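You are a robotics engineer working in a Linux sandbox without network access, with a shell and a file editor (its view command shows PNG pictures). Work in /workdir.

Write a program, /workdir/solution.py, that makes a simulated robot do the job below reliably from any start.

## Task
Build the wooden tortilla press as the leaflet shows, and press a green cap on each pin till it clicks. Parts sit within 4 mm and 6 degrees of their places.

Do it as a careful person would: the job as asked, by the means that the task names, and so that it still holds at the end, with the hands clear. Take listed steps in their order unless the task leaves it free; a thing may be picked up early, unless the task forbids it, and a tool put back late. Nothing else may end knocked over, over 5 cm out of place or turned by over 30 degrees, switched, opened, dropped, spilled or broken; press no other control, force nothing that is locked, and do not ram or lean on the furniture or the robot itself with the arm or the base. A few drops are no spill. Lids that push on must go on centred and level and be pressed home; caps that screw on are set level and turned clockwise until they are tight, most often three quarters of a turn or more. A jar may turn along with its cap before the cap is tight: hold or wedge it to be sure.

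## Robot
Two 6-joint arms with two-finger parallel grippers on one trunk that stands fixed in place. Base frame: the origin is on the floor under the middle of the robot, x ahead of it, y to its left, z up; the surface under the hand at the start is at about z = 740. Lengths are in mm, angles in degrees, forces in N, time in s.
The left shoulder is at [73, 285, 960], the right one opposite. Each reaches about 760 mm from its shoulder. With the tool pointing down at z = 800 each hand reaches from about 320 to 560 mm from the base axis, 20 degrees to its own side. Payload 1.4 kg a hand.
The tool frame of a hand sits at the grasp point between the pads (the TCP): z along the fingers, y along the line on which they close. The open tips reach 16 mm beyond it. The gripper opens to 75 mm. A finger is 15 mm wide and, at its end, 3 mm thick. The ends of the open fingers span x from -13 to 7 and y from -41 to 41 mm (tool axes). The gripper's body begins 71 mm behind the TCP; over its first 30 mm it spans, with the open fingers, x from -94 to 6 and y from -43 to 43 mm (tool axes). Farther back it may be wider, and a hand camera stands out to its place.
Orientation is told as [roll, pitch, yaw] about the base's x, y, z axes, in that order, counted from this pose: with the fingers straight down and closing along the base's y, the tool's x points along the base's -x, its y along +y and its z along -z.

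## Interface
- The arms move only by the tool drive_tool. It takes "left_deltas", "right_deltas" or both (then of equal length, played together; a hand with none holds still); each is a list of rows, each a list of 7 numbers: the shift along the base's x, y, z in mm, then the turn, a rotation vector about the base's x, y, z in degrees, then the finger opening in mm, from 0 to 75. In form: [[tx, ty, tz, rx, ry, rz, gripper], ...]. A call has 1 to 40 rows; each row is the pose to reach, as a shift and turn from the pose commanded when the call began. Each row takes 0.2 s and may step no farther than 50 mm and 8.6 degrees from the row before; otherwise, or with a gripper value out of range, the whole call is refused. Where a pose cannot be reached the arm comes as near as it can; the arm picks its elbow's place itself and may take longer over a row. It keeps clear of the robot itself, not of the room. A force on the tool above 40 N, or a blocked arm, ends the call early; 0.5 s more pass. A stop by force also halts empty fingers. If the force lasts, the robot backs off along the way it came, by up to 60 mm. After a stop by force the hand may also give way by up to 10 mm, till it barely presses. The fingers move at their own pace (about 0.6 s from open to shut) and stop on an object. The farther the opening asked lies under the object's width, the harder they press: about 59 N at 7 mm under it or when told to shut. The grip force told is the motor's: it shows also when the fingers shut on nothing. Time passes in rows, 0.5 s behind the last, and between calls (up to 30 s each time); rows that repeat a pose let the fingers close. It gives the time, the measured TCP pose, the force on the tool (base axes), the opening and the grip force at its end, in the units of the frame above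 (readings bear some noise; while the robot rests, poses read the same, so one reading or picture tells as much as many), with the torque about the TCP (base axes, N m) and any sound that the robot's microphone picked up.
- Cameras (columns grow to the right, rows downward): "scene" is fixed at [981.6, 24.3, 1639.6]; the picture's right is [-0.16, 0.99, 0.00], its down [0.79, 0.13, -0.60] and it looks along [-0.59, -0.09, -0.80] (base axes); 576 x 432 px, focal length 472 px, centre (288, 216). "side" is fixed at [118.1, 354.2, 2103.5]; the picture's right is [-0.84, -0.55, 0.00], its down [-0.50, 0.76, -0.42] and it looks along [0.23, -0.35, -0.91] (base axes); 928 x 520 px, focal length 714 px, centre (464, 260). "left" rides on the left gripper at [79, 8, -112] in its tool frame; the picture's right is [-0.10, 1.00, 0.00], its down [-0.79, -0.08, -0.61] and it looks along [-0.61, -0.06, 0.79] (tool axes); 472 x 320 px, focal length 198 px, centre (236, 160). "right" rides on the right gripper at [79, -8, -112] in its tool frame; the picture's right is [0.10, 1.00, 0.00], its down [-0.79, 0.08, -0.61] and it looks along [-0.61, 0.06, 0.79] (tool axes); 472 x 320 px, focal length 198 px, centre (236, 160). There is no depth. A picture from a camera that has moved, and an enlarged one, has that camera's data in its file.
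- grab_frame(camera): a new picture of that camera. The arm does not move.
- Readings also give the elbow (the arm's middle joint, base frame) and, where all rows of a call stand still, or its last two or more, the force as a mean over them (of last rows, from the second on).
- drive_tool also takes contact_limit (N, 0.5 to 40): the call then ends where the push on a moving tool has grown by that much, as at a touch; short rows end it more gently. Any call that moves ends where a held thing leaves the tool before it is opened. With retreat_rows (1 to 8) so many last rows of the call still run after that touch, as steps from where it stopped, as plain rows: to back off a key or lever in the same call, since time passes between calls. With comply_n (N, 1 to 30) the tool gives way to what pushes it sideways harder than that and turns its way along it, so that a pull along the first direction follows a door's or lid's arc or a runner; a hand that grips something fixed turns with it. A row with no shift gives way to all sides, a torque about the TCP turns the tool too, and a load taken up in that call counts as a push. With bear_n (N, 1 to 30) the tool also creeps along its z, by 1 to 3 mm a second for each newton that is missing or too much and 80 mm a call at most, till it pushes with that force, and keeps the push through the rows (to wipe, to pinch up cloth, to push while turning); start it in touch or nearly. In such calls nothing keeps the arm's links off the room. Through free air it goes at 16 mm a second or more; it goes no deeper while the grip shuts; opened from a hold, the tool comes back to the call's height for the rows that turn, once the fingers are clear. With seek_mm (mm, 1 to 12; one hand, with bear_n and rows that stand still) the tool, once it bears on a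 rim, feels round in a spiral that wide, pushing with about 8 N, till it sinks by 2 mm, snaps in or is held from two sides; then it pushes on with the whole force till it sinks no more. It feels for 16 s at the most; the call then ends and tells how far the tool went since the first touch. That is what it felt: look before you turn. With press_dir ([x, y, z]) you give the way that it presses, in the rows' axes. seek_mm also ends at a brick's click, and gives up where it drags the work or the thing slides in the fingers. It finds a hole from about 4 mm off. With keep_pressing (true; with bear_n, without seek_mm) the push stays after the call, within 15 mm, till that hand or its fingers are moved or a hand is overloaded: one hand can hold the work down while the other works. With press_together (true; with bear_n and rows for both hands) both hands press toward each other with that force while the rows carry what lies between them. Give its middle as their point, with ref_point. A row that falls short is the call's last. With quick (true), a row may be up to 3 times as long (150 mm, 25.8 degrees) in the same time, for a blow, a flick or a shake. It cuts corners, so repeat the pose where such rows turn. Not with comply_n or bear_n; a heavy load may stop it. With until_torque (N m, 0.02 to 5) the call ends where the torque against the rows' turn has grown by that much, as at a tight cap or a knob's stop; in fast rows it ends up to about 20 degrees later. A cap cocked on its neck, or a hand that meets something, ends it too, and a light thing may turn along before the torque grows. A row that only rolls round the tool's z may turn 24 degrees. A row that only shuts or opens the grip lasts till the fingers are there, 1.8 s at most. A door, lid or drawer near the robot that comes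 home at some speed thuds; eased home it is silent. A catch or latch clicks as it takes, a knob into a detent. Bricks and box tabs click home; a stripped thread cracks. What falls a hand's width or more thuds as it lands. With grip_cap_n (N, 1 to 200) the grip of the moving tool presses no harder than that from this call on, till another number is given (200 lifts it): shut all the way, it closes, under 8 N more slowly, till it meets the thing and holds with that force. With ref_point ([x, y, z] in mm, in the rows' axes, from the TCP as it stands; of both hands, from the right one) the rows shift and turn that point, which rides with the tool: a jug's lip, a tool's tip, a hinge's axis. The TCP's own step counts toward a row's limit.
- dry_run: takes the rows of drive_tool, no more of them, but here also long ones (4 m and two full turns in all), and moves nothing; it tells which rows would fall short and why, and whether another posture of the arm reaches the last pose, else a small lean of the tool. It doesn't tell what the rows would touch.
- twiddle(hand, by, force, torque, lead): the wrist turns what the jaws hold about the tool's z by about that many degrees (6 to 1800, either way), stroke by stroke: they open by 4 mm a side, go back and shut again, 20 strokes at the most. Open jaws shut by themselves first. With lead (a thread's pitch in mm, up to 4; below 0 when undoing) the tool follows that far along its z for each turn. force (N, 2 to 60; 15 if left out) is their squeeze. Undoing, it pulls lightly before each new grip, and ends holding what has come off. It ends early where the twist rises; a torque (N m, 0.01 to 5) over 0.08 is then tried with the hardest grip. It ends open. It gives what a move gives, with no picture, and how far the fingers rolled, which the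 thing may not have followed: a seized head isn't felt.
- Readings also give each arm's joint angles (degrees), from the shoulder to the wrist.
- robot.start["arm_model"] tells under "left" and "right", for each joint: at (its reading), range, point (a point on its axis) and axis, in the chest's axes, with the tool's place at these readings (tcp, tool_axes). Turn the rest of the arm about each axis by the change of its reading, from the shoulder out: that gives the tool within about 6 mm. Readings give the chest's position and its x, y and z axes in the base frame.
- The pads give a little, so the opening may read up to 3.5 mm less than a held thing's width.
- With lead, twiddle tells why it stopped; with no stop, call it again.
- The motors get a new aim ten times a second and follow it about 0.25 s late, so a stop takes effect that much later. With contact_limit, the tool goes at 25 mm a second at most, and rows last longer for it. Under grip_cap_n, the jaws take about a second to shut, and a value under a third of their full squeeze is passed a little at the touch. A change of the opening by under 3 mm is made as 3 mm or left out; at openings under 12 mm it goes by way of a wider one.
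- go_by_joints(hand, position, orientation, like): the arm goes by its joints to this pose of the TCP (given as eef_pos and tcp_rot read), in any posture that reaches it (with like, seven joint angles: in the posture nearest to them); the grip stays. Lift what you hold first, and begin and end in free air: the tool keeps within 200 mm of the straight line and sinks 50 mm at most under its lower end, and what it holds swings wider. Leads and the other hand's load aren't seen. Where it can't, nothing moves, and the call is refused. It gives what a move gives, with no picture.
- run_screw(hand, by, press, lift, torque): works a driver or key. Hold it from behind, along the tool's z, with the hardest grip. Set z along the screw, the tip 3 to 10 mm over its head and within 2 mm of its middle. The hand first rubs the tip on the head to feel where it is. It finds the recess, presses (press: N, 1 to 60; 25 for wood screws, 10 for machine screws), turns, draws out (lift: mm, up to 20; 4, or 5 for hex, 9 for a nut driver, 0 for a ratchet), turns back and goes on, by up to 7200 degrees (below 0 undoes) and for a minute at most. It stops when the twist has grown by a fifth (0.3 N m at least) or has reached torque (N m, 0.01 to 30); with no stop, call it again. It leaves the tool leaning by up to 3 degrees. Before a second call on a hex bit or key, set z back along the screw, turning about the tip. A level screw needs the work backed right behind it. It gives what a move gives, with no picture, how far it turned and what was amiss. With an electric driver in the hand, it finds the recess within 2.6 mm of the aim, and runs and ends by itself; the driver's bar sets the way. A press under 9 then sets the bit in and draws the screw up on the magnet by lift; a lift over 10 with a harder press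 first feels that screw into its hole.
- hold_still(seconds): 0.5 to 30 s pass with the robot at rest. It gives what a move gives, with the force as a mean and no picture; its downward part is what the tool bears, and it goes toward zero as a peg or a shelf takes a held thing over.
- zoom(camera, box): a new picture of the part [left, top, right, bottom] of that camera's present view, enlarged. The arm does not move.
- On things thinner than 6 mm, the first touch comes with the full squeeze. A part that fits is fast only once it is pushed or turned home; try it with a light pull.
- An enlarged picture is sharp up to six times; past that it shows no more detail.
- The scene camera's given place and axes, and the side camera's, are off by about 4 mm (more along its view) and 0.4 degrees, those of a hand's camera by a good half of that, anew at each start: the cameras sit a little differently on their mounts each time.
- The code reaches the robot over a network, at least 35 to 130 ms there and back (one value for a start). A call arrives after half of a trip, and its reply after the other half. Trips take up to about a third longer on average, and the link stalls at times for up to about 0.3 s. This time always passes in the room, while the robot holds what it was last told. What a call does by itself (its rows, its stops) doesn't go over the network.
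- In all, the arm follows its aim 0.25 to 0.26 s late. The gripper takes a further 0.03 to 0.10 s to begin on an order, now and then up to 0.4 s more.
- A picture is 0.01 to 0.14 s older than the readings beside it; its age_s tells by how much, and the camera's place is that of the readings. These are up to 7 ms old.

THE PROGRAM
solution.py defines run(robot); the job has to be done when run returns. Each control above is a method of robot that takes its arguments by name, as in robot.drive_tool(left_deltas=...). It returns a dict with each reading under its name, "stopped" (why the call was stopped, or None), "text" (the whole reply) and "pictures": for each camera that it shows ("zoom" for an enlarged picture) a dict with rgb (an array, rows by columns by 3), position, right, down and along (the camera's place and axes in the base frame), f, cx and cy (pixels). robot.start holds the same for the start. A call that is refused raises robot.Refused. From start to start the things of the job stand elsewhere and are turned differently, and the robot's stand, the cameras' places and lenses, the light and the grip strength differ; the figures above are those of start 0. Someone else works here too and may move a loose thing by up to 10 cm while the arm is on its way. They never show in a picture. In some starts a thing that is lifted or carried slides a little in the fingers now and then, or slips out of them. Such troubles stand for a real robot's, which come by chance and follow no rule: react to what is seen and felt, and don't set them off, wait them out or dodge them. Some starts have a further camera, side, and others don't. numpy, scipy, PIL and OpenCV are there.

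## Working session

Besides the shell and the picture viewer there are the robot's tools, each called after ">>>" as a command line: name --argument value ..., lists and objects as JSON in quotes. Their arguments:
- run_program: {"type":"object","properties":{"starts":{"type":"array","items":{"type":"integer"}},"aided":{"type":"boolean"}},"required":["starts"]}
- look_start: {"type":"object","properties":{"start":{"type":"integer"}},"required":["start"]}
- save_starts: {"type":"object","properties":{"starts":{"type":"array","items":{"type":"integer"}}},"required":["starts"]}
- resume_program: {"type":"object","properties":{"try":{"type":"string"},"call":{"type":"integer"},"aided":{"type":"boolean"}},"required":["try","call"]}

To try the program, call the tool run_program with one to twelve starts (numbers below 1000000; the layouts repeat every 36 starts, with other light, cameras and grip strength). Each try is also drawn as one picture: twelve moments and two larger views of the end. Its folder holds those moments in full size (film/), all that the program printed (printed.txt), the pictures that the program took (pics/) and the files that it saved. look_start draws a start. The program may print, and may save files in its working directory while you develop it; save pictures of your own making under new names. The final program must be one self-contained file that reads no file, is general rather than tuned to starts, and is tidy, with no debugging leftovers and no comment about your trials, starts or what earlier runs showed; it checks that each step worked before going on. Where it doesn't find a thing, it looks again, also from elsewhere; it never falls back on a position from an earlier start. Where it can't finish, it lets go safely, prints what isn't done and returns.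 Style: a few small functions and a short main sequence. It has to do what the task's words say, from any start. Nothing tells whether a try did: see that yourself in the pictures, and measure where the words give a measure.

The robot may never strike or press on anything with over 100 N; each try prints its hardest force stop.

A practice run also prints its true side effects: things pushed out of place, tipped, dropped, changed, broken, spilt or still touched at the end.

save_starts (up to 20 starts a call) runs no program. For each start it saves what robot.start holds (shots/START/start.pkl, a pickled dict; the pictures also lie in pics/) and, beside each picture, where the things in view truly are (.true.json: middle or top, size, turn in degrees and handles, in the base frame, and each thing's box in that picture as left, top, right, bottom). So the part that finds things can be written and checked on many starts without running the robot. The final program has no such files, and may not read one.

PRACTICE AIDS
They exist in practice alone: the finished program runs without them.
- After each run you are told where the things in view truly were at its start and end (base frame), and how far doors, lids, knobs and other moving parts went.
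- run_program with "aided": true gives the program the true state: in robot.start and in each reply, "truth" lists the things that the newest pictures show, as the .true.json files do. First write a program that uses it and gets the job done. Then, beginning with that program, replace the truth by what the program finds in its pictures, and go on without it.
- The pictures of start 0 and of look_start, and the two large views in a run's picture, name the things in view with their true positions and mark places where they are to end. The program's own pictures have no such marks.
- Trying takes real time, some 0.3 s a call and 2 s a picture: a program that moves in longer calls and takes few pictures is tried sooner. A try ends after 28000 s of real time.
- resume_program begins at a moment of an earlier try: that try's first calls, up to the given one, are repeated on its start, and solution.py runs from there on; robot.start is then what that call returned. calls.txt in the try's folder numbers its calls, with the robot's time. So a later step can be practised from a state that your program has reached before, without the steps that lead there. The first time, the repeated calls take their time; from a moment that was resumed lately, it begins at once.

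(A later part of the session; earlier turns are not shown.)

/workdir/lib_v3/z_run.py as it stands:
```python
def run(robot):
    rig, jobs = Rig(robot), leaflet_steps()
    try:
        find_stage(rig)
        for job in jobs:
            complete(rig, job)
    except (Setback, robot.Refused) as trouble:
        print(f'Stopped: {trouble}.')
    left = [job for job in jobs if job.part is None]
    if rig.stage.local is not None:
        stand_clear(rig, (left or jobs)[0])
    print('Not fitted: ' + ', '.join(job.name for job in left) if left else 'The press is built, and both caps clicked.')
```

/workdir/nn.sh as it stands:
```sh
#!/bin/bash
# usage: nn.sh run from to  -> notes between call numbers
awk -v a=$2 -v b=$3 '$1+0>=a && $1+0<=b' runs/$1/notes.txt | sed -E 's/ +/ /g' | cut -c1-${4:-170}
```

```bash
cd /workdir; ./nn.sh 029_start79 190 470 260 | grep -v -E "step|lined|sideways" | awk '!/ plan / || !seen[$1]++' | cut -c1-250 | head -70
```

```text
194 confirm short post 0.84 375 [-0.1 -0. -0. -0. -0.2 -0. ] [0.1 0. 0.1 0.1 0.1 0.2]
208 confirm short post 0.86 309 [-0. 0. -0.1 -0. 0.3 -0. ] [0.1 0. 0.1 0.1 0.1 0.2]
223 confirm short post 0.86 447 [-0.4 -0.8 -0.3 -0.2 0.3 0. ] [0.1 0.1 0.1 0.2 0.2 0.2]
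223 miss short post [ 0.3 -0.3 0.1 -0.1 0. -0. ]
224 CHECKPOINT short post 297.9
224 JOB tall post (-21.8, -112, 54.1) 0
224 plan tall post 3.31 0 [(0, 1, 48), (2, 1, 48)] 2
230 confirm tall post 0.85 600 [ 0.1 0.1 0.1 -0.1 -0.3 -0. ] [0. 0.1 0.1 0.1 0.1 0.2]
231 arrive [ 1.2 -0.2 -1.2 0. -0.1 0.1]
232 width 31.2
237 confirm tall post 0.82 463 [-1.7 0.6 -2.2 0.1 -0.1 0.1] [0.2 0.1 0.1 0.1 0.1 0.2]
237 plan tall post 3.09 0 [(0, 1, 376), (2, 1, 376)] 2
242 confirm tall post 0.82 448 [-0.6 0. -0.2 -0.1 0.1 -0. ] [0.1 0.1 0.1 0.1 0.1 0.2]
247 confirm tall post 0.85 453 [ 0.5 0. 0. -0.1 -0.3 -0. ] [0.1 0.1 0.1 0.1 0.1 0.2]
259 confirm tall post 0.86 407 [-0.2 -0. -0.5 0.1 -0. 0. ] [0.1 0.1 0.1 0.1 0.1 0.2]
277 confirm tall post 0.86 518 [-0.6 -1. -0.3 0.3 -0.1 0.1] [0.1 0.1 0.1 0.2 0.1 0.2]
277 miss tall post [ 0.1 0.1 0.1 -0.1 -0. 0. ]
278 CHECKPOINT tall post 356.1
278 JOB short post (-21.8, 112, 41.5) 0
278 plan short post 13.36 -43 [(0, 1, 277), (245, 1, 277), (245, 0, 47), (2, 0, 47)] 19
283 confirm short post 0.81 526 [ 0.5 0.3 0.4 0. -0.8 -0.2] [0.1 0.1 0.1 0.1 0.1 0.3]
291 confirm short post 0.39 570 [ 0.8 6.8 -1.8 0.3 -2.4 0.7] [0.1 0.1 0.1 0.1 0.2 0.4]
291 again short post 0.83 556 [ 0.2 13.7 -0.1 20.6 -0.4 0.1] [0.4 0.2 0.3 0.2 0.3 0.3 0.3 0.3 0.3 0.4 0.2 0.3 0.3 0.3 0.3 0.2 0.3 0.2 0.2 0.8]
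291 plan short post 17.28 35 [(0, 1, 256), (255, 1, 256), (255, 0, 276), (201, 0, 276), (201, 0, 48), (2, 0, 48)] 90
296 confirm short post 0.83 536 [ 0.1 -0. -0. -0. -0.1 0.1] [0.1 0.1 0.1 0.1 0.1 0.3]
305 confirm short post 0.2 396 [ 1. 3.1 7.6 -9.6 -1.4 -5.4] [0.1 0.1 0.1 0.3 0.3 0.7]
305 again short post 0.32 394 [ 10.6 32.3 -6.5 -15.2 -9.1 -34.4] [0.2 0.1 0.3 0.1 0.3 0.2 0.2 0.4 0.2 0.1 0.2 0.2 0.2 0.4 0.3 0.2 0.2 0.2 0.2 0.3 0.2 0.1 0.2 0.2 0.2 0.2 0.2 0.1 0.3 0.2 0.3 0.2 0.1 0.2 0.2 0.2 0.2 0.2 0.2 0.2 0.2 0.4 0.2 0.2 0.1 0.3 
305 SETBACK the short post is not where it should be
305 JOB short post (-21.8, 112, 41.5) 1
311 short post [0. 0.1 0. 0.9 0. 0.3 0. 0.3 0. 0. 0. 0.2 0. 0.2 0.2 0.9 0.9 0.3 0.3] 0.33
311 plan short post 17.56 35 [(0, 1, 256), (111, 1, 256), (111, 1, 251), (39, 1, 251), (39, 0, 48), (2, 0, 48)] 80
316 confirm short post 0.83 548 [ 0.4 0.1 -0.2 0.1 -1. 0.3] [0.1 0.1 0.1 0.1 0.1 0.3]
326 confirm short post 0.83 567 [ -0.2 -3.5 -3.2 -18.1 0.6 -0.7] [0.1 0.1 0.1 0.1 0.1 0.3]
326 plan short post 13.91 -43 [(0, 1, 277), (75, 1, 277), (75, 0, 48), (2, 0, 48)] 24
331 confirm short post 0.83 578 [ 0.1 0.1 -0.1 0.1 -0.2 0.1] [0.1 0.1 0.1 0.1 0.1 0.3]
346 confirm short post 0.83 580 [ 0. 8.1 4.5 10.7 0. 0. ] [0.1 0.1 0.1 0.1 0.1 0.3]
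346 plan short post 16.93 35 [(0, 1, 255), (111, 1, 255), (111, 1, 251), (39, 1, 251), (39, 0, 48), (2, 0, 48)] 83
351 confirm short post 0.83 596 [ 0.1 0. 0.1 -0. -0. 0.1] [0.1 0.1 0.1 0.1 0.1 0.3]
361 confirm short post 0.82 489 [ 0. -3.3 -2.8 -10.7 0.1 -0.3] [0.1 0.1 0.1 0.1 0.1 0.3]
361 plan short post 18.56 -43 [(0, 1, 291), (196, 1, 291), (196, 1, 277), (75, 1, 277), (75, 0, 48), (2, 0, 48)] 111
366 confirm short post 0.82 511 [-0.1 -0. -0. 0. 0.1 -0.1] [0.1 0.1 0.1 0.1 0.1 0.3]
375 confirm short post 0.76 577 [ 0.5 -0.3 4.4 -8.6 -0.5 0.2] [0.1 0.1 0.1 0.1 0.1 0.3]
375 plan short post 18.67 -43 [(0, 1, 291), (196, 1, 291), (196, 1, 277), (75, 1, 277), (75, 0, 48), (2, 0, 48)] 125
379 confirm short post 0.81 447 [-0.5 -0.2 0.3 -0.1 0.5 0.2] [0.1 0.1 0.1 0.1 0.1 0.3]
382 arrive [-0.3 -0.1 -0.9 0.3 -0.2 -0.1]
383 width 31.1
388 confirm short post 0.79 445 [ 3.2 -1.3 -6.9 6.5 -2.9 -2.7] [0.1 0.1 0.1 0.1 0.1 0.3]
388 plan short post 11.1 0 [(0, 1, 376), (45, 1, 376), (45, 1, 277), (75, 1, 277), (75, 0, 48), (2, 0, 48)] 67
393 confirm short post 0.79 485 [-0.4 0. -1. -0.2 -0.1 -0.3] [0.1 0.1 0.1 0.1 0.1 0.3]
402 confirm short post 0.78 625 [-1.5 0.1 1.6 -0.3 -0.2 0.4] [0.1 0.1 0.1 0.1 0.1 0.3]
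402 plan short post 7.92 0 [(0, 1, 277), (75, 1, 277), (75, 0, 48), (2, 0, 48)] 43
403 STOPPED None ['time: 687.9', "right hand out of reach, approached as far as the arm can: row 5 (row 5: the arm would meet the robot's body; short by 4.0 mm and 1.0 degrees)", "right joints allow a turn about the tool's z of: [0.0, -150.0]"]
404 SETBACK a move fell short
404 JOB short post (-21.8, 112, 41.5) 2
410 short post [0. 0.9 0.1 0.9 0.2 0.2 0.5 0.5 0. 0.2 0. 0. 0.4 0.4 0.2 0.9 0.9 0. 0. ] 0.0
410 plan short post 8.9 0 [(0, 1, 115), (164, 1, 115), (164, 0, 35), (1, 0, 35)] 45
415 confirm short post 0.82 608 [-0.3 -0.2 -0.1 -0. 0.3 -0.2] [0.1 0.1 0.1 0.1 0.1 0.3]
417 arrive [ 0.3 -0.1 -1. 0. 0.5 -0.3]
418 width 31.1
423 confirm short post 0.78 465 [-1.1 0.3 0.5 -0.4 -0.1 -0.4] [0.1 0.1 0.2 0.1 0.1 0.3]
423 plan short post 7.26 0 [(0, 1, 376), (164, 1, 376), (164, 0, 35), (1, 0, 35)] 4
428 confirm short post 0.77 481 [ 0.1 -0.4 -0.1 -0.4 -0.8 -0.2] [0.1 0.1 0.2 0.1 0.1 0.3]
437 confirm short post 0.78 577 [-1.6 1.6 -0.3 -1.4 -0.9 0. ] [0.1 0.1 0.1 0.1 0.1 0.2]
437 plan short post 3.57 0 [(0, 0, 35), (1, 0, 35)] 2
443 confirm short post 0.81 584 [ 0.1 -0.2 -0.3 0.2 -0.1 -0.1] [0.1 0.1 0.1 0.1 0.1 0.3]
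444 arrive [1.3 0.1 0.2 0.1 0.2 0.1]
445 width 31.4
450 confirm short post 0.78 468 [ 1. -0.1 0.9 0.7 0.2 0. ] [0.2 0.1 0.1 0.1 0.1 0.3]
450 plan short post 3.07 0 [(0, 0, 376), (1, 0, 376)] 2
455 confirm short post 0.83 317 [-0.5 0.1 0.2 0.3 0.6 0.2] [0.1 0.1 0.1 0.2 0.1 0.2]
```

```bash
cd /workdir && ls && cat build.sh && wc -l lib/*.py
```

```text
__pycache__
an1.py
an2.py
an3.py
an4.py
an5.py
an6.py
an7.py
build.sh
cache
cal0.pkl
cal1.pkl
cal2.pkl
cal4.pkl
cal_test.py
cams0.pkl
ck.py
devlog.py
dimfit.py
dims.py
dry.py
ed.py
grip.py
kin0.py
lib
lib_v1
lib_v2
lib_v3
load.py
logtools.py
lst.py
m.png
m1.png
mkviews.py
mkworld.py
mont.py
nn.sh
par.sh
pics
pics.py
rect.py
runs
shots
showlog.py
solution.py
src
start0
t1.py
t10.py
t11.py
t12.py
t13.py
t14.py
t15.py
t16.py
t17.py
t18.py
t19.py
t2.py
t20.py
t21.py
t22.py
t23.py
t24.py
t25.py
t26.py
t27.py
t28.py
t29.py
t3.py
t30.py
t31.py
t4.py
t5.py
t6.py
t7.py
t8.py
t9.py
vis0.py
xa.py
xb.py
xc.py
xcommon.py
xd.py
xe.py
xf.py
xg.py
xh.py
#!/bin/bash
# usage: build.sh [extra files...]  -> solution.py
cd /workdir
cat lib/a_geometry.py lib/b_shapes.py lib/c_vision.py lib/b2_parts.py lib/d_arm.py lib/e_rig.py lib/f_motion.py lib/g_look.py $(ls lib/[h-y]_*.py 2>/dev/null) "$@" > solution.py
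python3 -m py_compile solution.py && wc -l solution.py
   82 lib/a_geometry.py
   85 lib/b2_parts.py
  118 lib/b_shapes.py
  189 lib/c_vision.py
  163 lib/d_arm.py
   99 lib/e_rig.py
  140 lib/f_motion.py
   81 lib/g_look.py
  198 lib/h_find.py
   61 lib/i_survey.py
  170 lib/j_plan.py
   75 lib/k_jobs.py
  152 lib/l_handle.py
   51 lib/m_cap.py
   99 lib/n_main.py
   12 lib/z_run.py
 1775 total
```

```bash
cd /workdir && cat lib/l_handle.py
```

```text
# ---------------------------------------------------------------- handling

def slippage(arm):
    """How far the held part may have slid and swung between the fingers."""
    axes = np.kron(np.eye(2), arm.grasp()[:3, :3])
    return axes.T @ spread((2.5, 0.7, 2.5), (0.8, 4, 0.8)) @ axes


def pick(rig, move, way_out):
    arm, part = move.arm, move.part
    park(rig, rig.other(arm))
    arm.grip, rig.busy = opening(move.width, move.skew), part
    travel(rig, arm, arm.solve(skewed(part.T @ move.grip, move.skew) @ BACK))
    confirm(rig, arm, part, spread(2.5, 2.5))
    tool = skewed(part.T @ move.grip, move.skew)
    glide(rig, arm, tool)
    settle(rig, arm, tool, within=(1.5, 1.2, 1.2, 1.5, 1.5, 1.5))
    note('  arrive', gap(tool, arm.tool))
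    set_grip(rig, arm, 0)
    note('  width', arm.width)
    if abs(arm.width - move.width) > 4:
        raise Setback(f'the fingers missed the {part.name}')
    part.local = arm.tool @ inv(nudge(move.grip, gap(tool, arm.tool) * (1, 0, 1, 0, 1, 0)))
    part.attach(arm.camera)
    arm.held, part.cov = part, spread(1, 0.7)
    glide(rig, arm, moved(arm.tool, way_out), pace=7)
    confirm(rig, arm, part, slippage(arm) * (1 + abs(move.skew) / 10))


def release(rig, arm):
    """Lets the support take what the hand holds, opens the fingers and draws them back."""
    part, arm.held = arm.held, None
    rig.drive({arm: np.linspace(arm.aim, arm.q, 3)[1:]})
    if part:
        part.attach(None)
    tool = arm.tool
    if arm.grip == 0:
        set_grip(rig, arm, arm.width + SLACK * (arm.width > 3) + 0.1)
    glide(rig, arm, tool @ BACK)


def put_down(rig, arm, target):
    part = arm.held
    travel(rig, arm, arm.solve(moved(target, 25 * Z) @ inv(arm.grasp())))
    confirm(rig, arm, part, slippage(arm))
    glide(rig, arm, moved(target, 3 * Z), arm.grasp())
    settle(rig, arm, moved(target, 3 * Z), arm.grasp(), (3, 3, 3, 1, 1, 1))
    glide(rig, arm, moved(part.T, (target[2, 3] - part.T[2, 3] - 1.5) * Z), arm.grasp(), pace=2)
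    release(rig, arm)
    confirm(rig, arm, part, spread(2, 2))


def drag(rig, arm, post, tool, shift):
    """Draws a lying post along with a fingertip in its hole."""
    park(rig, rig.other(arm))
    arm.grip, rig.busy = 0.0, post
    travel(rig, arm, arm.solve(post.T @ tool @ BACK))
    confirm(rig, arm, post, spread(2.5, 2.5))
    hole = post.T @ tool @ PINCH
    glide(rig, arm, moved(hole, 4 * Z), PINCH)
    settle(rig, arm, moved(hole, 3 * Z), PINCH, [1.5] * 6)
    glide(rig, arm, hole, PINCH, -4 * Z, 1)
    glide(rig, arm, moved(hole, shift), PINCH, 1.6 * unit(shift) - 4 * Z, 3)
    post.local = moved(post.T, ((arm.tool @ PINCH - hole)[:3, 3]) * (1, 1, 0))
    glide(rig, arm, arm.tool @ BACK)
    confirm(rig, arm, post, spread(4, 8))


def bring(rig, job):
    """Takes a part to the job's place, changing the grip on the way where that is needed."""
    parts = job.candidates(rig)
    for _ in range(8):
        move = best_move(rig, parts, job)
        if move is None:
            drag(rig, *best_drag(rig, [part for part in parts if 'post' in part.name and not rig.holder(part)], job))
            continue
        parts = [move.part]
        if not move.arm.held:
            pick(rig, move, job.lift(rig, move.part))
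        elif move.final:
            return move
        else:
            put_down(rig, move.arm, move.target)
    raise Setback(f'no good grip on the {job.name}')


class Fitting:
    """A held part on its way into a job's place; its tip is the point that goes in first."""

    def __init__(self, rig, job, move):
        self.rig, self.arm, self.job = rig, move.arm, job
        self.turn = pose(turn=rotvec(inv(job.seat(rig)) @ move.target))
        self.way, self.hosts = rig.stage.T[:3, :3] @ job.way, [host.part for host in job.hosts]
        self.long = move.part.shape.half.max() > 80
        self.within = np.r_[0.6 + 0.9 * np.abs(job.way), [0.45 if self.long else 1] * 3]

    def goal(self, left):
        return moved(self.job.seat(self.rig) @ self.turn @ pose(self.job.lead), -left * self.way)

    def tip(self):
        return self.arm.grasp() @ pose(self.job.lead)

    def offset(self):
        return (self.goal(0) - self.arm.tool @ self.tip())[:3, 3]

    def left(self):
        return self.offset() @ self.way

    def hover(self):
        travel(self.rig, self.arm, self.arm.solve(self.goal(self.job.depth + 12) @ inv(self.tip())))

    def look(self, doubt):
        confirm(self.rig, self.arm, self.arm.held, doubt, self.goal(self.job.depth)[:3, 3], self.hosts)

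    def advance(self, aside, force, end):
        """Goes on in short steps till the part is in or catches."""
        while (before := self.left()) > end:
            target = moved(self.goal(max(before - 7.5, -1.5)), aside)
            if before > self.job.depth - 1:
                creep(self.rig, self.arm, target, self.tip(), self.within, force)
            else:
                glide(self.rig, self.arm, target, self.tip(), force, 2)
            if self.long and before > self.job.depth - 6:
                self.look(slippage(self.arm) / 4)
            note('    step', gap(self.goal(0), self.arm.tool @ self.tip()))
            if before - self.left() < min(2, before - end) or norm(np.cross(self.offset(), self.way)) > 3.5:
                return

    def sideways(self):
        """How far a long part, which nothing guides lengthwise, is off its place."""
        if self.long:
            self.look(slippage(self.arm) / 4)
        note('    sideways', self.offset())
        return self.long * abs(self.offset() @ self.rig.stage.T[:3, 1])

    def insert(self, end):
        """Lines the part up and slides it in till that much is left; where it catches, backs off, looks and tries again."""
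        rig, arm, ahead = self.rig, self.arm, self.job.depth + 2.5
        self.look(slippage(arm))
        for stalls in range(12):
            glide(rig, arm, self.goal(ahead), self.tip(), pace=3)
            self.look(slippage(arm) / 9)
            aside = np.cross(self.way, RANDOM.normal(0, 0.2 * min(stalls, 5), 3)) * (ahead > 6)
            ok = settle(rig, arm, moved(self.goal(ahead), aside), self.tip(), self.within)
            note('  lined up', ok, gap(self.goal(0), arm.tool @ self.tip()), aside)
            self.advance(aside, self.way * min(stalls, 5) * (ahead < self.job.depth), end)
            if self.left() < end + 1.5 and self.sideways() < 1.1 + 0.1 * stalls:
                return
            ahead = min(self.left() + 3, self.job.depth + 2.5)
        raise Setback(f'the {arm.held.name} does not go in')
```

```bash
cd /workdir && cat lib/k_jobs.py lib/n_main.py lib/z_run.py
```

```text
# ---------------------------------------------------------------- the steps of the leaflet

@dataclasses.dataclass
class Job:
    """One part's place in the press, in the bed's frame."""
    name: str
    place: tuple
    turns: np.ndarray  # the turns that leave the part as it was
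    way: np.ndarray  # along which it goes in
    depth: float  # how far it goes from first touch to its place
    lead: tuple  # its point that goes in first
    leeway: tuple  # how far it may be off its place, in mm and degrees
    hosts: tuple = ()  # the jobs whose parts take this one
    part: Part = None

    def seat(self, rig):
        shifts = [carry(host.part.T - rig.stage.T @ pose(host.place), host.part.shape.hole)[0] for host in self.hosts]
        return moved(rig.stage.T @ pose(self.place), sum(shifts, STILL) / max(1, len(shifts)))

    def seats(self, rig):
        """Poses at which the hand may let go; a pin may be left short of its place, to be pushed home by its head."""
        if not self.way[0]:
            return self.seat(rig) @ self.turns
        shorts = np.outer((3, 17) if self.name == 'pin' else [3], -self.way)
        return (self.seat(rig) @ pose(shorts[:, None], np.outer(np.arange(0, 360, 15), X))).reshape(-1, 4, 4)

    def left(self, rig, poses):
        """How far a part at the pose(s) still has to go in."""
        return (self.seat(rig) - poses)[..., :3, 3] @ rig.stage.T[:3, :3] @ self.way

    def way_out(self, rig, poses):
        return np.multiply.outer(self.left(rig, poses) - self.depth - 12, rig.stage.T[:3, :3] @ self.way)

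    def lift(self, rig, part):
        """The shift that frees a part once it is gripped."""
        return self.way_out(rig, part.T) if self.engages(rig, part) else LIFT

    def nearest_turn(self, rig, part):
        return self.turns[norm(gap(self.seat(rig), part.T @ self.turns)[:, 3:], axis=1).argmin()]

    def miss(self, rig, part):
        """Shift and turn from the place to the part."""
        return gap(self.seat(rig), part.T @ self.nearest_turn(rig, part)) * (1, 1, 1, 1 - abs(self.way[0]), 1, 1)

    def candidates(self, rig):
        loose = [part for part in rig.placed() if part.name == self.name and not part.fitted]
        return [part for part in loose if rig.holder(part) or self.engages(rig, part)] or loose

    def check(self, rig):
        """Whether the step is done: a part sits free in the place, or a cap has clicked onto its pin."""
        for part in self.candidates(rig) if self.part is None else ():
            sits = (np.abs(self.miss(rig, part)) <= self.leeway).all()
            if self.engages(rig, part): note('  miss', self.name, self.miss(rig, part))
            if not rig.holder(part) and (rig.clicked() and self.engages(rig, part) if self.name == 'cap' else sits):
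                self.part, part.fitted, part.local = part, True, part.T @ self.nearest_turn(rig, part)
        return self.part is not None

    def engages(self, rig, part):
        miss = self.miss(rig, part)
        return norm(np.cross(miss[:3], self.way)) < 10 and abs(miss[:3] @ self.way) < self.depth and norm(miss[3:]) < 15


def leaflet_steps():
    half, eighth = spin(Z, np.array([0, 180])), spin(X, np.arange(0, 360, 45))
    posts = [Job(name, (x, y, 4.2 + height / 2), half, -Z, 23.8, (0, 0, -height / 2), (2.5, 2.5, 1.5, 4, 4, 4))
             for x in (21.8, -21.8) for name, y, height in (('tall post', -112, 99.8), ('short post', 112, 74.6))]
    tall, short = posts[::2], posts[1::2]
    lid = Job('lid', (0, 0, 28), half[:1], -Z, 29.3, (0, 112, 33.6), (2.5, 2, 2, 2, 2, 2), short)
    lever = Job('lever', (0, 11.5, 86), spin(Y, np.array([0, 180])), -Z, 30, (0, -123.5, 0), (2.5, 2, 2, 2, 4, 2), tall)
    pins = [Job('pin', (-0.8, y, z), eighth, X, 72, (44, 0, 0), (3, 3, 3, 5, 5, 5), hosts)
            for y, z, hosts in ((112, 61.3, short), (-112, 86.3, tall))]
    caps = [Job('cap', (40.2, *pin.place[1:]), eighth, -X, 12.3, (-9.3, 0, 0), pin.leeway, [pin]) for pin in pins]
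    return [*posts, lid, pins[0], lever, pins[1], *caps]


# ---------------------------------------------------------------- the job

def fit_part(rig, job):
    """Fetches a part and puts it in the job's place; a cap is pressed on while the other hand backs its pin."""
    move = bring(rig, job)
    fitting = Fitting(rig, job, move)
    fitting.hover()
    if job.name == 'cap':
        other, backing = brace(rig, job.hosts[0], job.hosts[0].part)
        fitting.insert(4)
        press(fitting, other, backing)
        release(rig, move.arm)
        release(rig, other)
    else:
        fitting.insert(max(0.8, job.left(rig, move.target) - 2.5))
        release(rig, move.arm)
    confirm(rig, move.arm, move.part, spread(1.5, 1.5), None, fitting.hosts)


def push_home(rig, job):
    """Slides a pin home that is through both posts but stands out."""
    for pin in job.candidates(rig):
        if pin.name == 'pin' and not rig.holder(pin) and job.engages(rig, pin) and job.left(rig, pin.T) < 24:
            park(rig, rig.arms[job.place[1] < 0])
            arm, _ = brace(rig, job, pin)
            rig.busy = pin
            release(rig, arm)
            confirm(rig, arm, pin, spread(2.5, 2.5), None, [host.part for host in job.hosts])


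def draw_back(rig, job, arm):
    """Gets a hand out of the work, with the part that it still holds, unless that is a cap which has clicked."""
    if arm.held and arm.width > 5 and not (job.name == 'cap' and rig.clicked()):
        if job.engages(rig, arm.held):
            glide(rig, arm, moved(arm.tool, job.way_out(rig, arm.held.T)))
    elif arm.held or room_along(rig, arm, arm.q[None])[0] < 6:
        release(rig, arm)


def recover(rig, job):
    """After a setback, frees the hands, and has the part looked for again that they were busy with."""
    for arm in rig.arms:
        draw_back(rig, job, arm)
    part = rig.busy
    if part and (arm := rig.holder(part)):
        remeasure(rig, arm, part, 3 * slippage(arm))
    elif part:
        for arm in rig.arms:
            rise(rig, arm)
        part.hunches = [part.T, job.seat(rig) @ inv(job.nearest_turn(rig, part))]
        part.local = rig.busy = None


def complete(rig, job):
    """Does one step of the leaflet; after a setback, tries again in another way."""
    rig.heard, rig.busy = [], None
    for rig.setbacks in range(10):
        try:
            note('JOB', job.name, job.place, rig.setbacks)
            rig.laundry.local = moved(rig.stage.T, -10 * max(0, rig.setbacks - 2) * Z)
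            if rig.setbacks:
                recover(rig, job)
            find_parts(rig)
            for action in (push_home, fit_part, push_home):
                if not job.check(rig):
                    action(rig, job)
            if job.check(rig):
                return
        except (Setback, rig.robot.Refused, ValueError) as trouble:
            note('SETBACK', trouble, *([__import__('traceback').format_exc()] if isinstance(trouble, ValueError) else []))
            print(f'{job.name}: {trouble}')
    raise Setback(f'the {job.name} could not be fitted')


def next_job(rig, jobs):
    """The next step of the leaflet; of the posts, those that stand upright go first."""
    left = [job for job in jobs if job.part is None]
    easy = [job for job in left if 'post' in job.name and any(abs(part.T[2, 2]) > 0.9 for part in job.candidates(rig))]
    return (easy or left or [None])[0]


def set_aside(rig, job, arm):
    """Puts down what the arm holds, on a free place that it can reach."""
    part, grip = arm.held, inv(arm.grasp())
    for T in resting_places(rig, part, job.turns, 600):
        if np.isfinite(strain(arm.solve(T @ grip))) and crowding(rig, arm, part, T @ grip, arm.width, LIFT) < 1.5:
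            return put_down(rig, arm, T)


def stand_clear(rig, job):
    """Frees the hands and takes them away from the work."""
    for arm in rig.arms * 3:
        with contextlib.suppress(Setback, rig.robot.Refused, ValueError):
            draw_back(rig, job, arm)
            if arm.held:
                set_aside(rig, job, arm)
            park(rig, arm)


def run(robot):
    rig, jobs = Rig(robot), leaflet_steps()
    try:
        find_stage(rig)
        while job := next_job(rig, jobs):
            complete(rig, job)
    except (Setback, robot.Refused) as trouble:
        print(f'Stopped: {trouble}.')
    left = [job for job in jobs if job.part is None]
    if rig.stage.local is not None:
        stand_clear(rig, (left or jobs)[0])
    print('Not fitted: ' + ', '.join(job.name for job in left) if left else 'The press is built, and both caps clicked.')
```

```bash
cd /workdir && cat lib/a_geometry.py lib/b_shapes.py lib/b2_parts.py
```

```text
"""Builds the wooden tortilla press: posts, lid, pin, lever, pin, caps.

The cameras match the edges of known shapes, which places the parts and calibrates the arms.
Lengths are in mm and angles in degrees; a pose is a 4x4 matrix in the base frame.
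"""
import contextlib
import dataclasses
import functools
import itertools

import cv2
import numpy as np
from numpy.linalg import inv, norm
from scipy.linalg import block_diag
from scipy.spatial.transform import Rotation

X, Y, Z = np.eye(3)
RAD = np.pi / 180
RANDOM = np.random.default_rng(0)


class Setback(Exception):
    """A step did not work out."""


# ---------------------------------------------------------------- geometry

def pose(shift=(0, 0, 0), turn=(0, 0, 0)):
    """Pose(s) from shift(s) and rotation vector(s)."""
    shift, turn = np.broadcast_arrays(np.asarray(shift, float), np.asarray(turn, float))
    T = np.zeros(shift.shape[:-1] + (4, 4))
    T[..., :3, :3] = Rotation.from_rotvec(turn.reshape(-1, 3) * RAD).as_matrix().reshape(shift.shape + (3,))
    T[..., :3, 3], T[..., 3, 3] = shift, 1
    return T


def spin(axis, angle):
    return pose(turn=np.multiply.outer(angle, axis))


def rotvec(T):
    R = T[..., :3, :3]
    return Rotation.from_matrix(R.reshape(-1, 3, 3)).as_rotvec().reshape(R.shape[:-1]) / RAD


def gap(A, B):
    """Shift and turn that lead from A to B, in A's axes."""
    D = inv(A) @ B
    return np.concatenate([D[..., :3, 3], rotvec(D)], -1)


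def nudge(T, step):
    return T @ pose(step[..., :3], step[..., 3:])


def carry(T, points):
    """Points (n, 3) as placed by the pose(s) T."""
    return np.asarray(points, float) @ T[..., :3, :3].swapaxes(-1, -2) + T[..., None, :3, 3]


def moved(T, shift):
    return pose(shift) @ T


def between(A, B, count):
    """Poses on the straight way from A to B, without A."""
    return nudge(A, np.outer(np.arange(1, count + 1) / count, gap(A, B)))


def unit(v):
    return v / np.maximum(norm(v, axis=-1, keepdims=True), 1e-9)


def spread(shift, turn):
    """Covariance of a pose from its deviations in shift and in turn."""
    return np.diag(np.r_[np.broadcast_to(shift, 3), np.broadcast_to(turn, 3)] ** 2.0)


def grid(*axes):
    return np.array(list(itertools.product(*axes)), float)


# ---------------------------------------------------------------- shapes

class Shape:
    """Boxes that fill a thing, and points along the edges that a camera sees of it."""

    def __init__(self, boxes, edges=(), step=1.5, pitch=14):
        self.boxes = np.array(boxes, float)
        rows = [np.zeros((0, 12))]
        for number, (a, b, outward, radius, opening) in enumerate(edges):
            count = max(1, round(norm(b - a) / step))
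            points = a + np.outer((np.arange(count) + .5) / count, b - a)
            rows.append(np.c_[points, np.tile(np.r_[unit(b - a), outward, radius, opening, number], (count, 1))])
        rows = np.vstack(rows)
        self.points, self.along, self.outward = rows[:, :3], rows[:, 3:6], rows[:, 6:9]
        self.radius, self.opening, self.edge = rows[:, 9], rows[:, 10], rows[:, 11].astype(int)
        self.flat = ~self.outward.any(1) & (self.radius == 0)
        self.hole = self.points[self.flat].sum(0, keepdims=True) / max(1, self.flat.sum())
        self.core = self.boxes[0].mean(0) + np.ptp(self.boxes[0], axis=0) * grid(*[(-0.25, 0.25)] * 3)
        self.skin = np.unique(np.vstack([box_skin(*box, pitch) for box in self.boxes]), axis=0)
        self.middle, self.half = (self.skin.max(0) + self.skin.min(0)) / 2, np.ptp(self.skin, axis=0) / 2


def box_skin(low, high, pitch):
    points = grid(*(np.linspace(a, b, int(np.ceil((b - a) / pitch)) + 1) for a, b in zip(low, high)))
    return points[((points == low) | (points == high)).any(1)]


def prism(outline, axis, low, high, radius=0.0, ends=(0, 1)):
    """Rounded edges of a convex outline (counter-clockwise about the axis) drawn out from low to high."""
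    up = np.eye(3)[axis]
    corners = np.roll(np.c_[np.zeros(len(outline)), outline], axis, 1)
    normals = unit(np.cross(np.roll(corners, -1, 0) - corners, up))
    lines = [(c + low * up, c + high * up, m, n) for c, m, n in zip(corners, normals, np.roll(normals, 1, 0))]
    for end in ends:
        rim = corners + (low, high)[end] * up
        lines += [(a, b, n, (2 * end - 1) * up) for a, b, n in zip(rim, np.roll(rim, -1, 0), normals)]
    edges = []
    for a, b, m, n in lines:
        inset, trim = radius * (m + n) / (1 + m @ n), radius * unit(b - a)
        edges.append((a - inset + trim, b - inset - trim, unit(m + n), radius, norm(m - n) / 2))
    return edges


def rectangle(low, high):
    return np.array([low[:2], (high[0], low[1]), high[:2], (low[0], high[1])], float)


def block(low, high, radius=0.0, ends=(0, 1)):
    return prism(rectangle(low, high), 2, low[2], high[2], radius, ends)


def polygon(radius, sides):
    angles = (np.arange(sides) + .5) * 2 * np.pi / sides
    return radius * np.c_[np.cos(angles), np.sin(angles)]


def mark(outline, axis, centre):
    """A flat outline on a face: the rim of a hole, or a print."""
    corners = np.roll(np.c_[np.zeros(len(outline)), outline], axis, 1) + centre
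    return [(a, b, np.zeros(3), 0, 0) for a, b in zip(corners, np.roll(corners, -1, 0))]


def bore(half, y, z, radius=4.7):
    return [edge for x in (-half, half) for edge in mark(polygon(radius, 12), 0, (x, y, z))]


def rod(start, end, radius):
    return [(start * X, end * X, np.zeros(3), side * radius, 0) for side in (-1, 1)]


def stage_shape():
    """The work board with its rack, stops and pin rests, and the press bed on it."""
    bed, plank = ((-80, -140, 0), (80, 140, 28)), ((-230, -400, -12), (100, 400, 0))
    blocks = [((27, -390, 0), (63, -175, 13.8)), ((81, -60, 0), (91, 60, 9.6)), ((-91, -60, 0), (-81, 60, 9.6)),
              ((-30, 141, 0), (30, 151, 9.6)), ((-30, -151, 0), (30, -141, 9.6))]
    rests = [((-33, y - 10, 0), (-27, y + 10, 6)) for y in (-210, -280)]
    edges = block(*bed, 1) + block(*plank, 1) + [edge for box in blocks for edge in block(*box, 0.2, ends=[1])]
    edges += mark(polygon(68, 48), 2, (0, 0, 28))
    for x, y in grid((-21.8, 21.8), (-112, 112)):
        edges += mark(rectangle((-7.3, -11.3), (7.3, 11.3)), 2, (x, y, 28))
    for y in (-200, -255, -310, -365):
        edges += mark(rectangle((-7.8, -11.8), (7.8, 11.8)), 2, (45, y, 13.8))
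    return Shape([bed, plank] + blocks + rests, edges, 2)


def leaflet_shape():
    face = (-151, -210, -3), (151, 210, 0)
    return Shape([face], block(*face, ends=[1]), 4, 40)


def post_shape(height):
    top, shoulder = height / 2, 23.8 - height / 2
    body, tenon = ((-6.9, -15.85, shoulder), (6.9, 15.85, top)), ((-6.9, -10.75, -top), (6.9, 10.75, shoulder))
    flush = lambda edge: edge[0][2] < shoulder + 1 and abs(edge[0][1] - edge[1][1]) > 20
    edges = [edge for edge in block(*body, 0.7) if not flush(edge)] + block(*tenon, 0.7, ends=[0])
    return Shape([body, tenon], edges + bore(6.9, 0, top - 17.5))


def lid_shape():
    plate, batten = ((-80, -80, 0), (80, 80, 21.5)), ((-13.9, -72, 21.5), (13.9, 126.7, 46))
    return Shape([plate, batten], block(*plate, 3) + block(*batten, 0.5) + bore(13.9, 112, 33.6))


def lever_shape():
    box = (-14, -138.5, -12), (14, 138.5, 12)
    return Shape([box], block(*box, 2.2) + bore(14, -123.5, 0))


def pin_shape():
    edges = prism(polygon(10.9, 8), 0, -44, -28, 0.8) + rod(-27, 39, 3.85) + mark(polygon(2.2, 8), 0, (44, 0, 0))
    return Shape([((-44, -9, -9), (-28, 9, 9)), ((-28, -3.5, -3.5), (44, 3.5, 3.5))], edges, 1)


def cap_shape():
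    edges = prism(polygon(10.9, 8), 0, -9.3, 9.3, 0.6) + mark(polygon(4.4, 12), 0, (-9.3, 0, 0))
    return Shape([((-9.3, -9, -9), (9.3, 9, 9))], edges, 1)


# ---------------------------------------------------------------- the parts

LIGHT, DARK = ((0.18, 0.09), (-0.34, 0.12)), ((0.46, 0.13), (-0.3, 0.17))
RED, GREEN, WHITE = ((0.78, 0.18), (-0.09, 0.11)), ((-0.34, 0.09), (-0.36, 0.1)), ((0.07, 0.12), (-0.1, 0.12))
PINCH = pose((-3, 0, 8))  # the pads' middle in the tool's frame


class Part(Body):
    """A loose thing, with its hue, the ways it can rest and be gripped, and its weight in N."""

    def __init__(self, name, shape, hue, rests, grips=(), weight=0):
        super().__init__(name, shape)
        self.hue, self.weight = hue, weight
        self.hunches, self.unsure, self.fitted = [], False, False
        self.grips, self.widths, self.costs = (np.array([grip[k] for grip in grips]) for k in range(3))
        radius = norm(shape.skin, axis=1).max()
        self.grain, self.guesses = 4 if radius < 200 else 8, 40 if radius < 20 else 12
        self.yaw_step = min(20, 2.2 * self.grain / radius / RAD)
        self.rests = grounded(shape, pose(turn=rests))
        leans = [spin(axis, angle) @ T for T in self.rests for axis in (X, Y) for angle in (-25, 25)]
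        self.leans = grounded(shape, np.array(leans))


def grounded(shape, poses):
    return moved(poses, -carry(poses, shape.skin)[..., 2].min(-1)[:, None] * Z)


def grips(closing, down, width, points, tilts, reach, cost=0.0):
    """Tool poses in a part's frame whose fingers reach that far down past a point, with their widths and costs.

    A positive tilt leans the hand toward its camera.
    """
    ends, found = gripper_shape(0).skin[gripper_shape(0).skin[:, 2] > -1], []
    for sign, point, tilt in itertools.product((1, -1), points, tilts):
        axes = np.array([np.cross(sign * closing, down), sign * closing, down]).T
        T = pose(point, rotvec(axes)) @ spin(Y, -tilt) @ inv(PINCH)
        T = moved(T, (reach - ((carry(T, ends) - point) @ down).max()) * down)
        found.append((T, width, cost + ((tilt - 10) / 60) ** 2))
    return found


def all_round(ways, axis, step):
    return [(S @ T, *rest) for S in spin(axis, np.arange(0, 360, step)) for T, *rest in ways]


def make_post(name, height, hue):
    top, spots = [height / 2 * Z], np.outer((height / 2 - 18, 0, 20 - height / 2), Z)
    ways = grips(X, -Z, 14, top, range(-60, 61, 10), 26) + grips(Y, -Z, 32, top, range(-60, 61, 10), 26)
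    flat = grips(X, Y, 14, spots, range(-30, 46, 15), 12)
    for roll, reach in ((0, 5), (-10, 2), (10, 2)):
        down, across, _ = spin(Z, roll)[:3, :3].T
        flat += grips(across, down, 32, spots, (-30, -15, 0, 15, 25, 35, 45), reach, abs(roll) / 7)
    rests = [0 * X, 180 * X, 90 * X, -90 * X, 90 * Y, -90 * Y]
    return Part(name, post_shape(height), hue, rests, ways + all_round(flat, Z, 180), height / 350)


def make_lid():
    ways = grips(X, -Z, 28, [(0, y, 35) for y in (4, -12, 20)], range(-30, 51, 10), 10)
    return Part('lid', lid_shape(), DARK, [0 * X], ways, 4.0)


def make_lever():
    ways = grips(X, -Z, 28, np.outer((0, -30, 30), Y), range(-30, 51, 10), 8)
    return Part('lever', lever_shape(), DARK, [0 * X, 90 * Y], all_round(ways, Y, 180), 1.3)


def make_pin():
    ways = grips(Y, -Z, 20, [-39 * X], range(-10, 51, 10), 7.5)
    return Part('pin', pin_shape(), RED, [0 * X], all_round(ways, X, 45), 0.35)


def make_cap():
    ways = grips(Y, -Z, 20, [3 * X, 8 * X], range(-45, 46, 15), 7.5)
    return Part('cap', cap_shape(), GREEN, [0 * X, 90 * Y, -90 * Y], all_round(ways, X, 45), 0.1)


def make_leaflet():
    return Part('leaflet', leaflet_shape(), WHITE, [-60 * Y])


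def make_parts():
    posts = [make_post(*kind) for kind in [('tall post', 99.8, DARK)] * 2 + [('short post', 74.6, LIGHT)] * 2]
    return [make_leaflet(), make_lid(), make_lever(), make_pin(), make_pin(), make_cap(), make_cap(), *posts]
```

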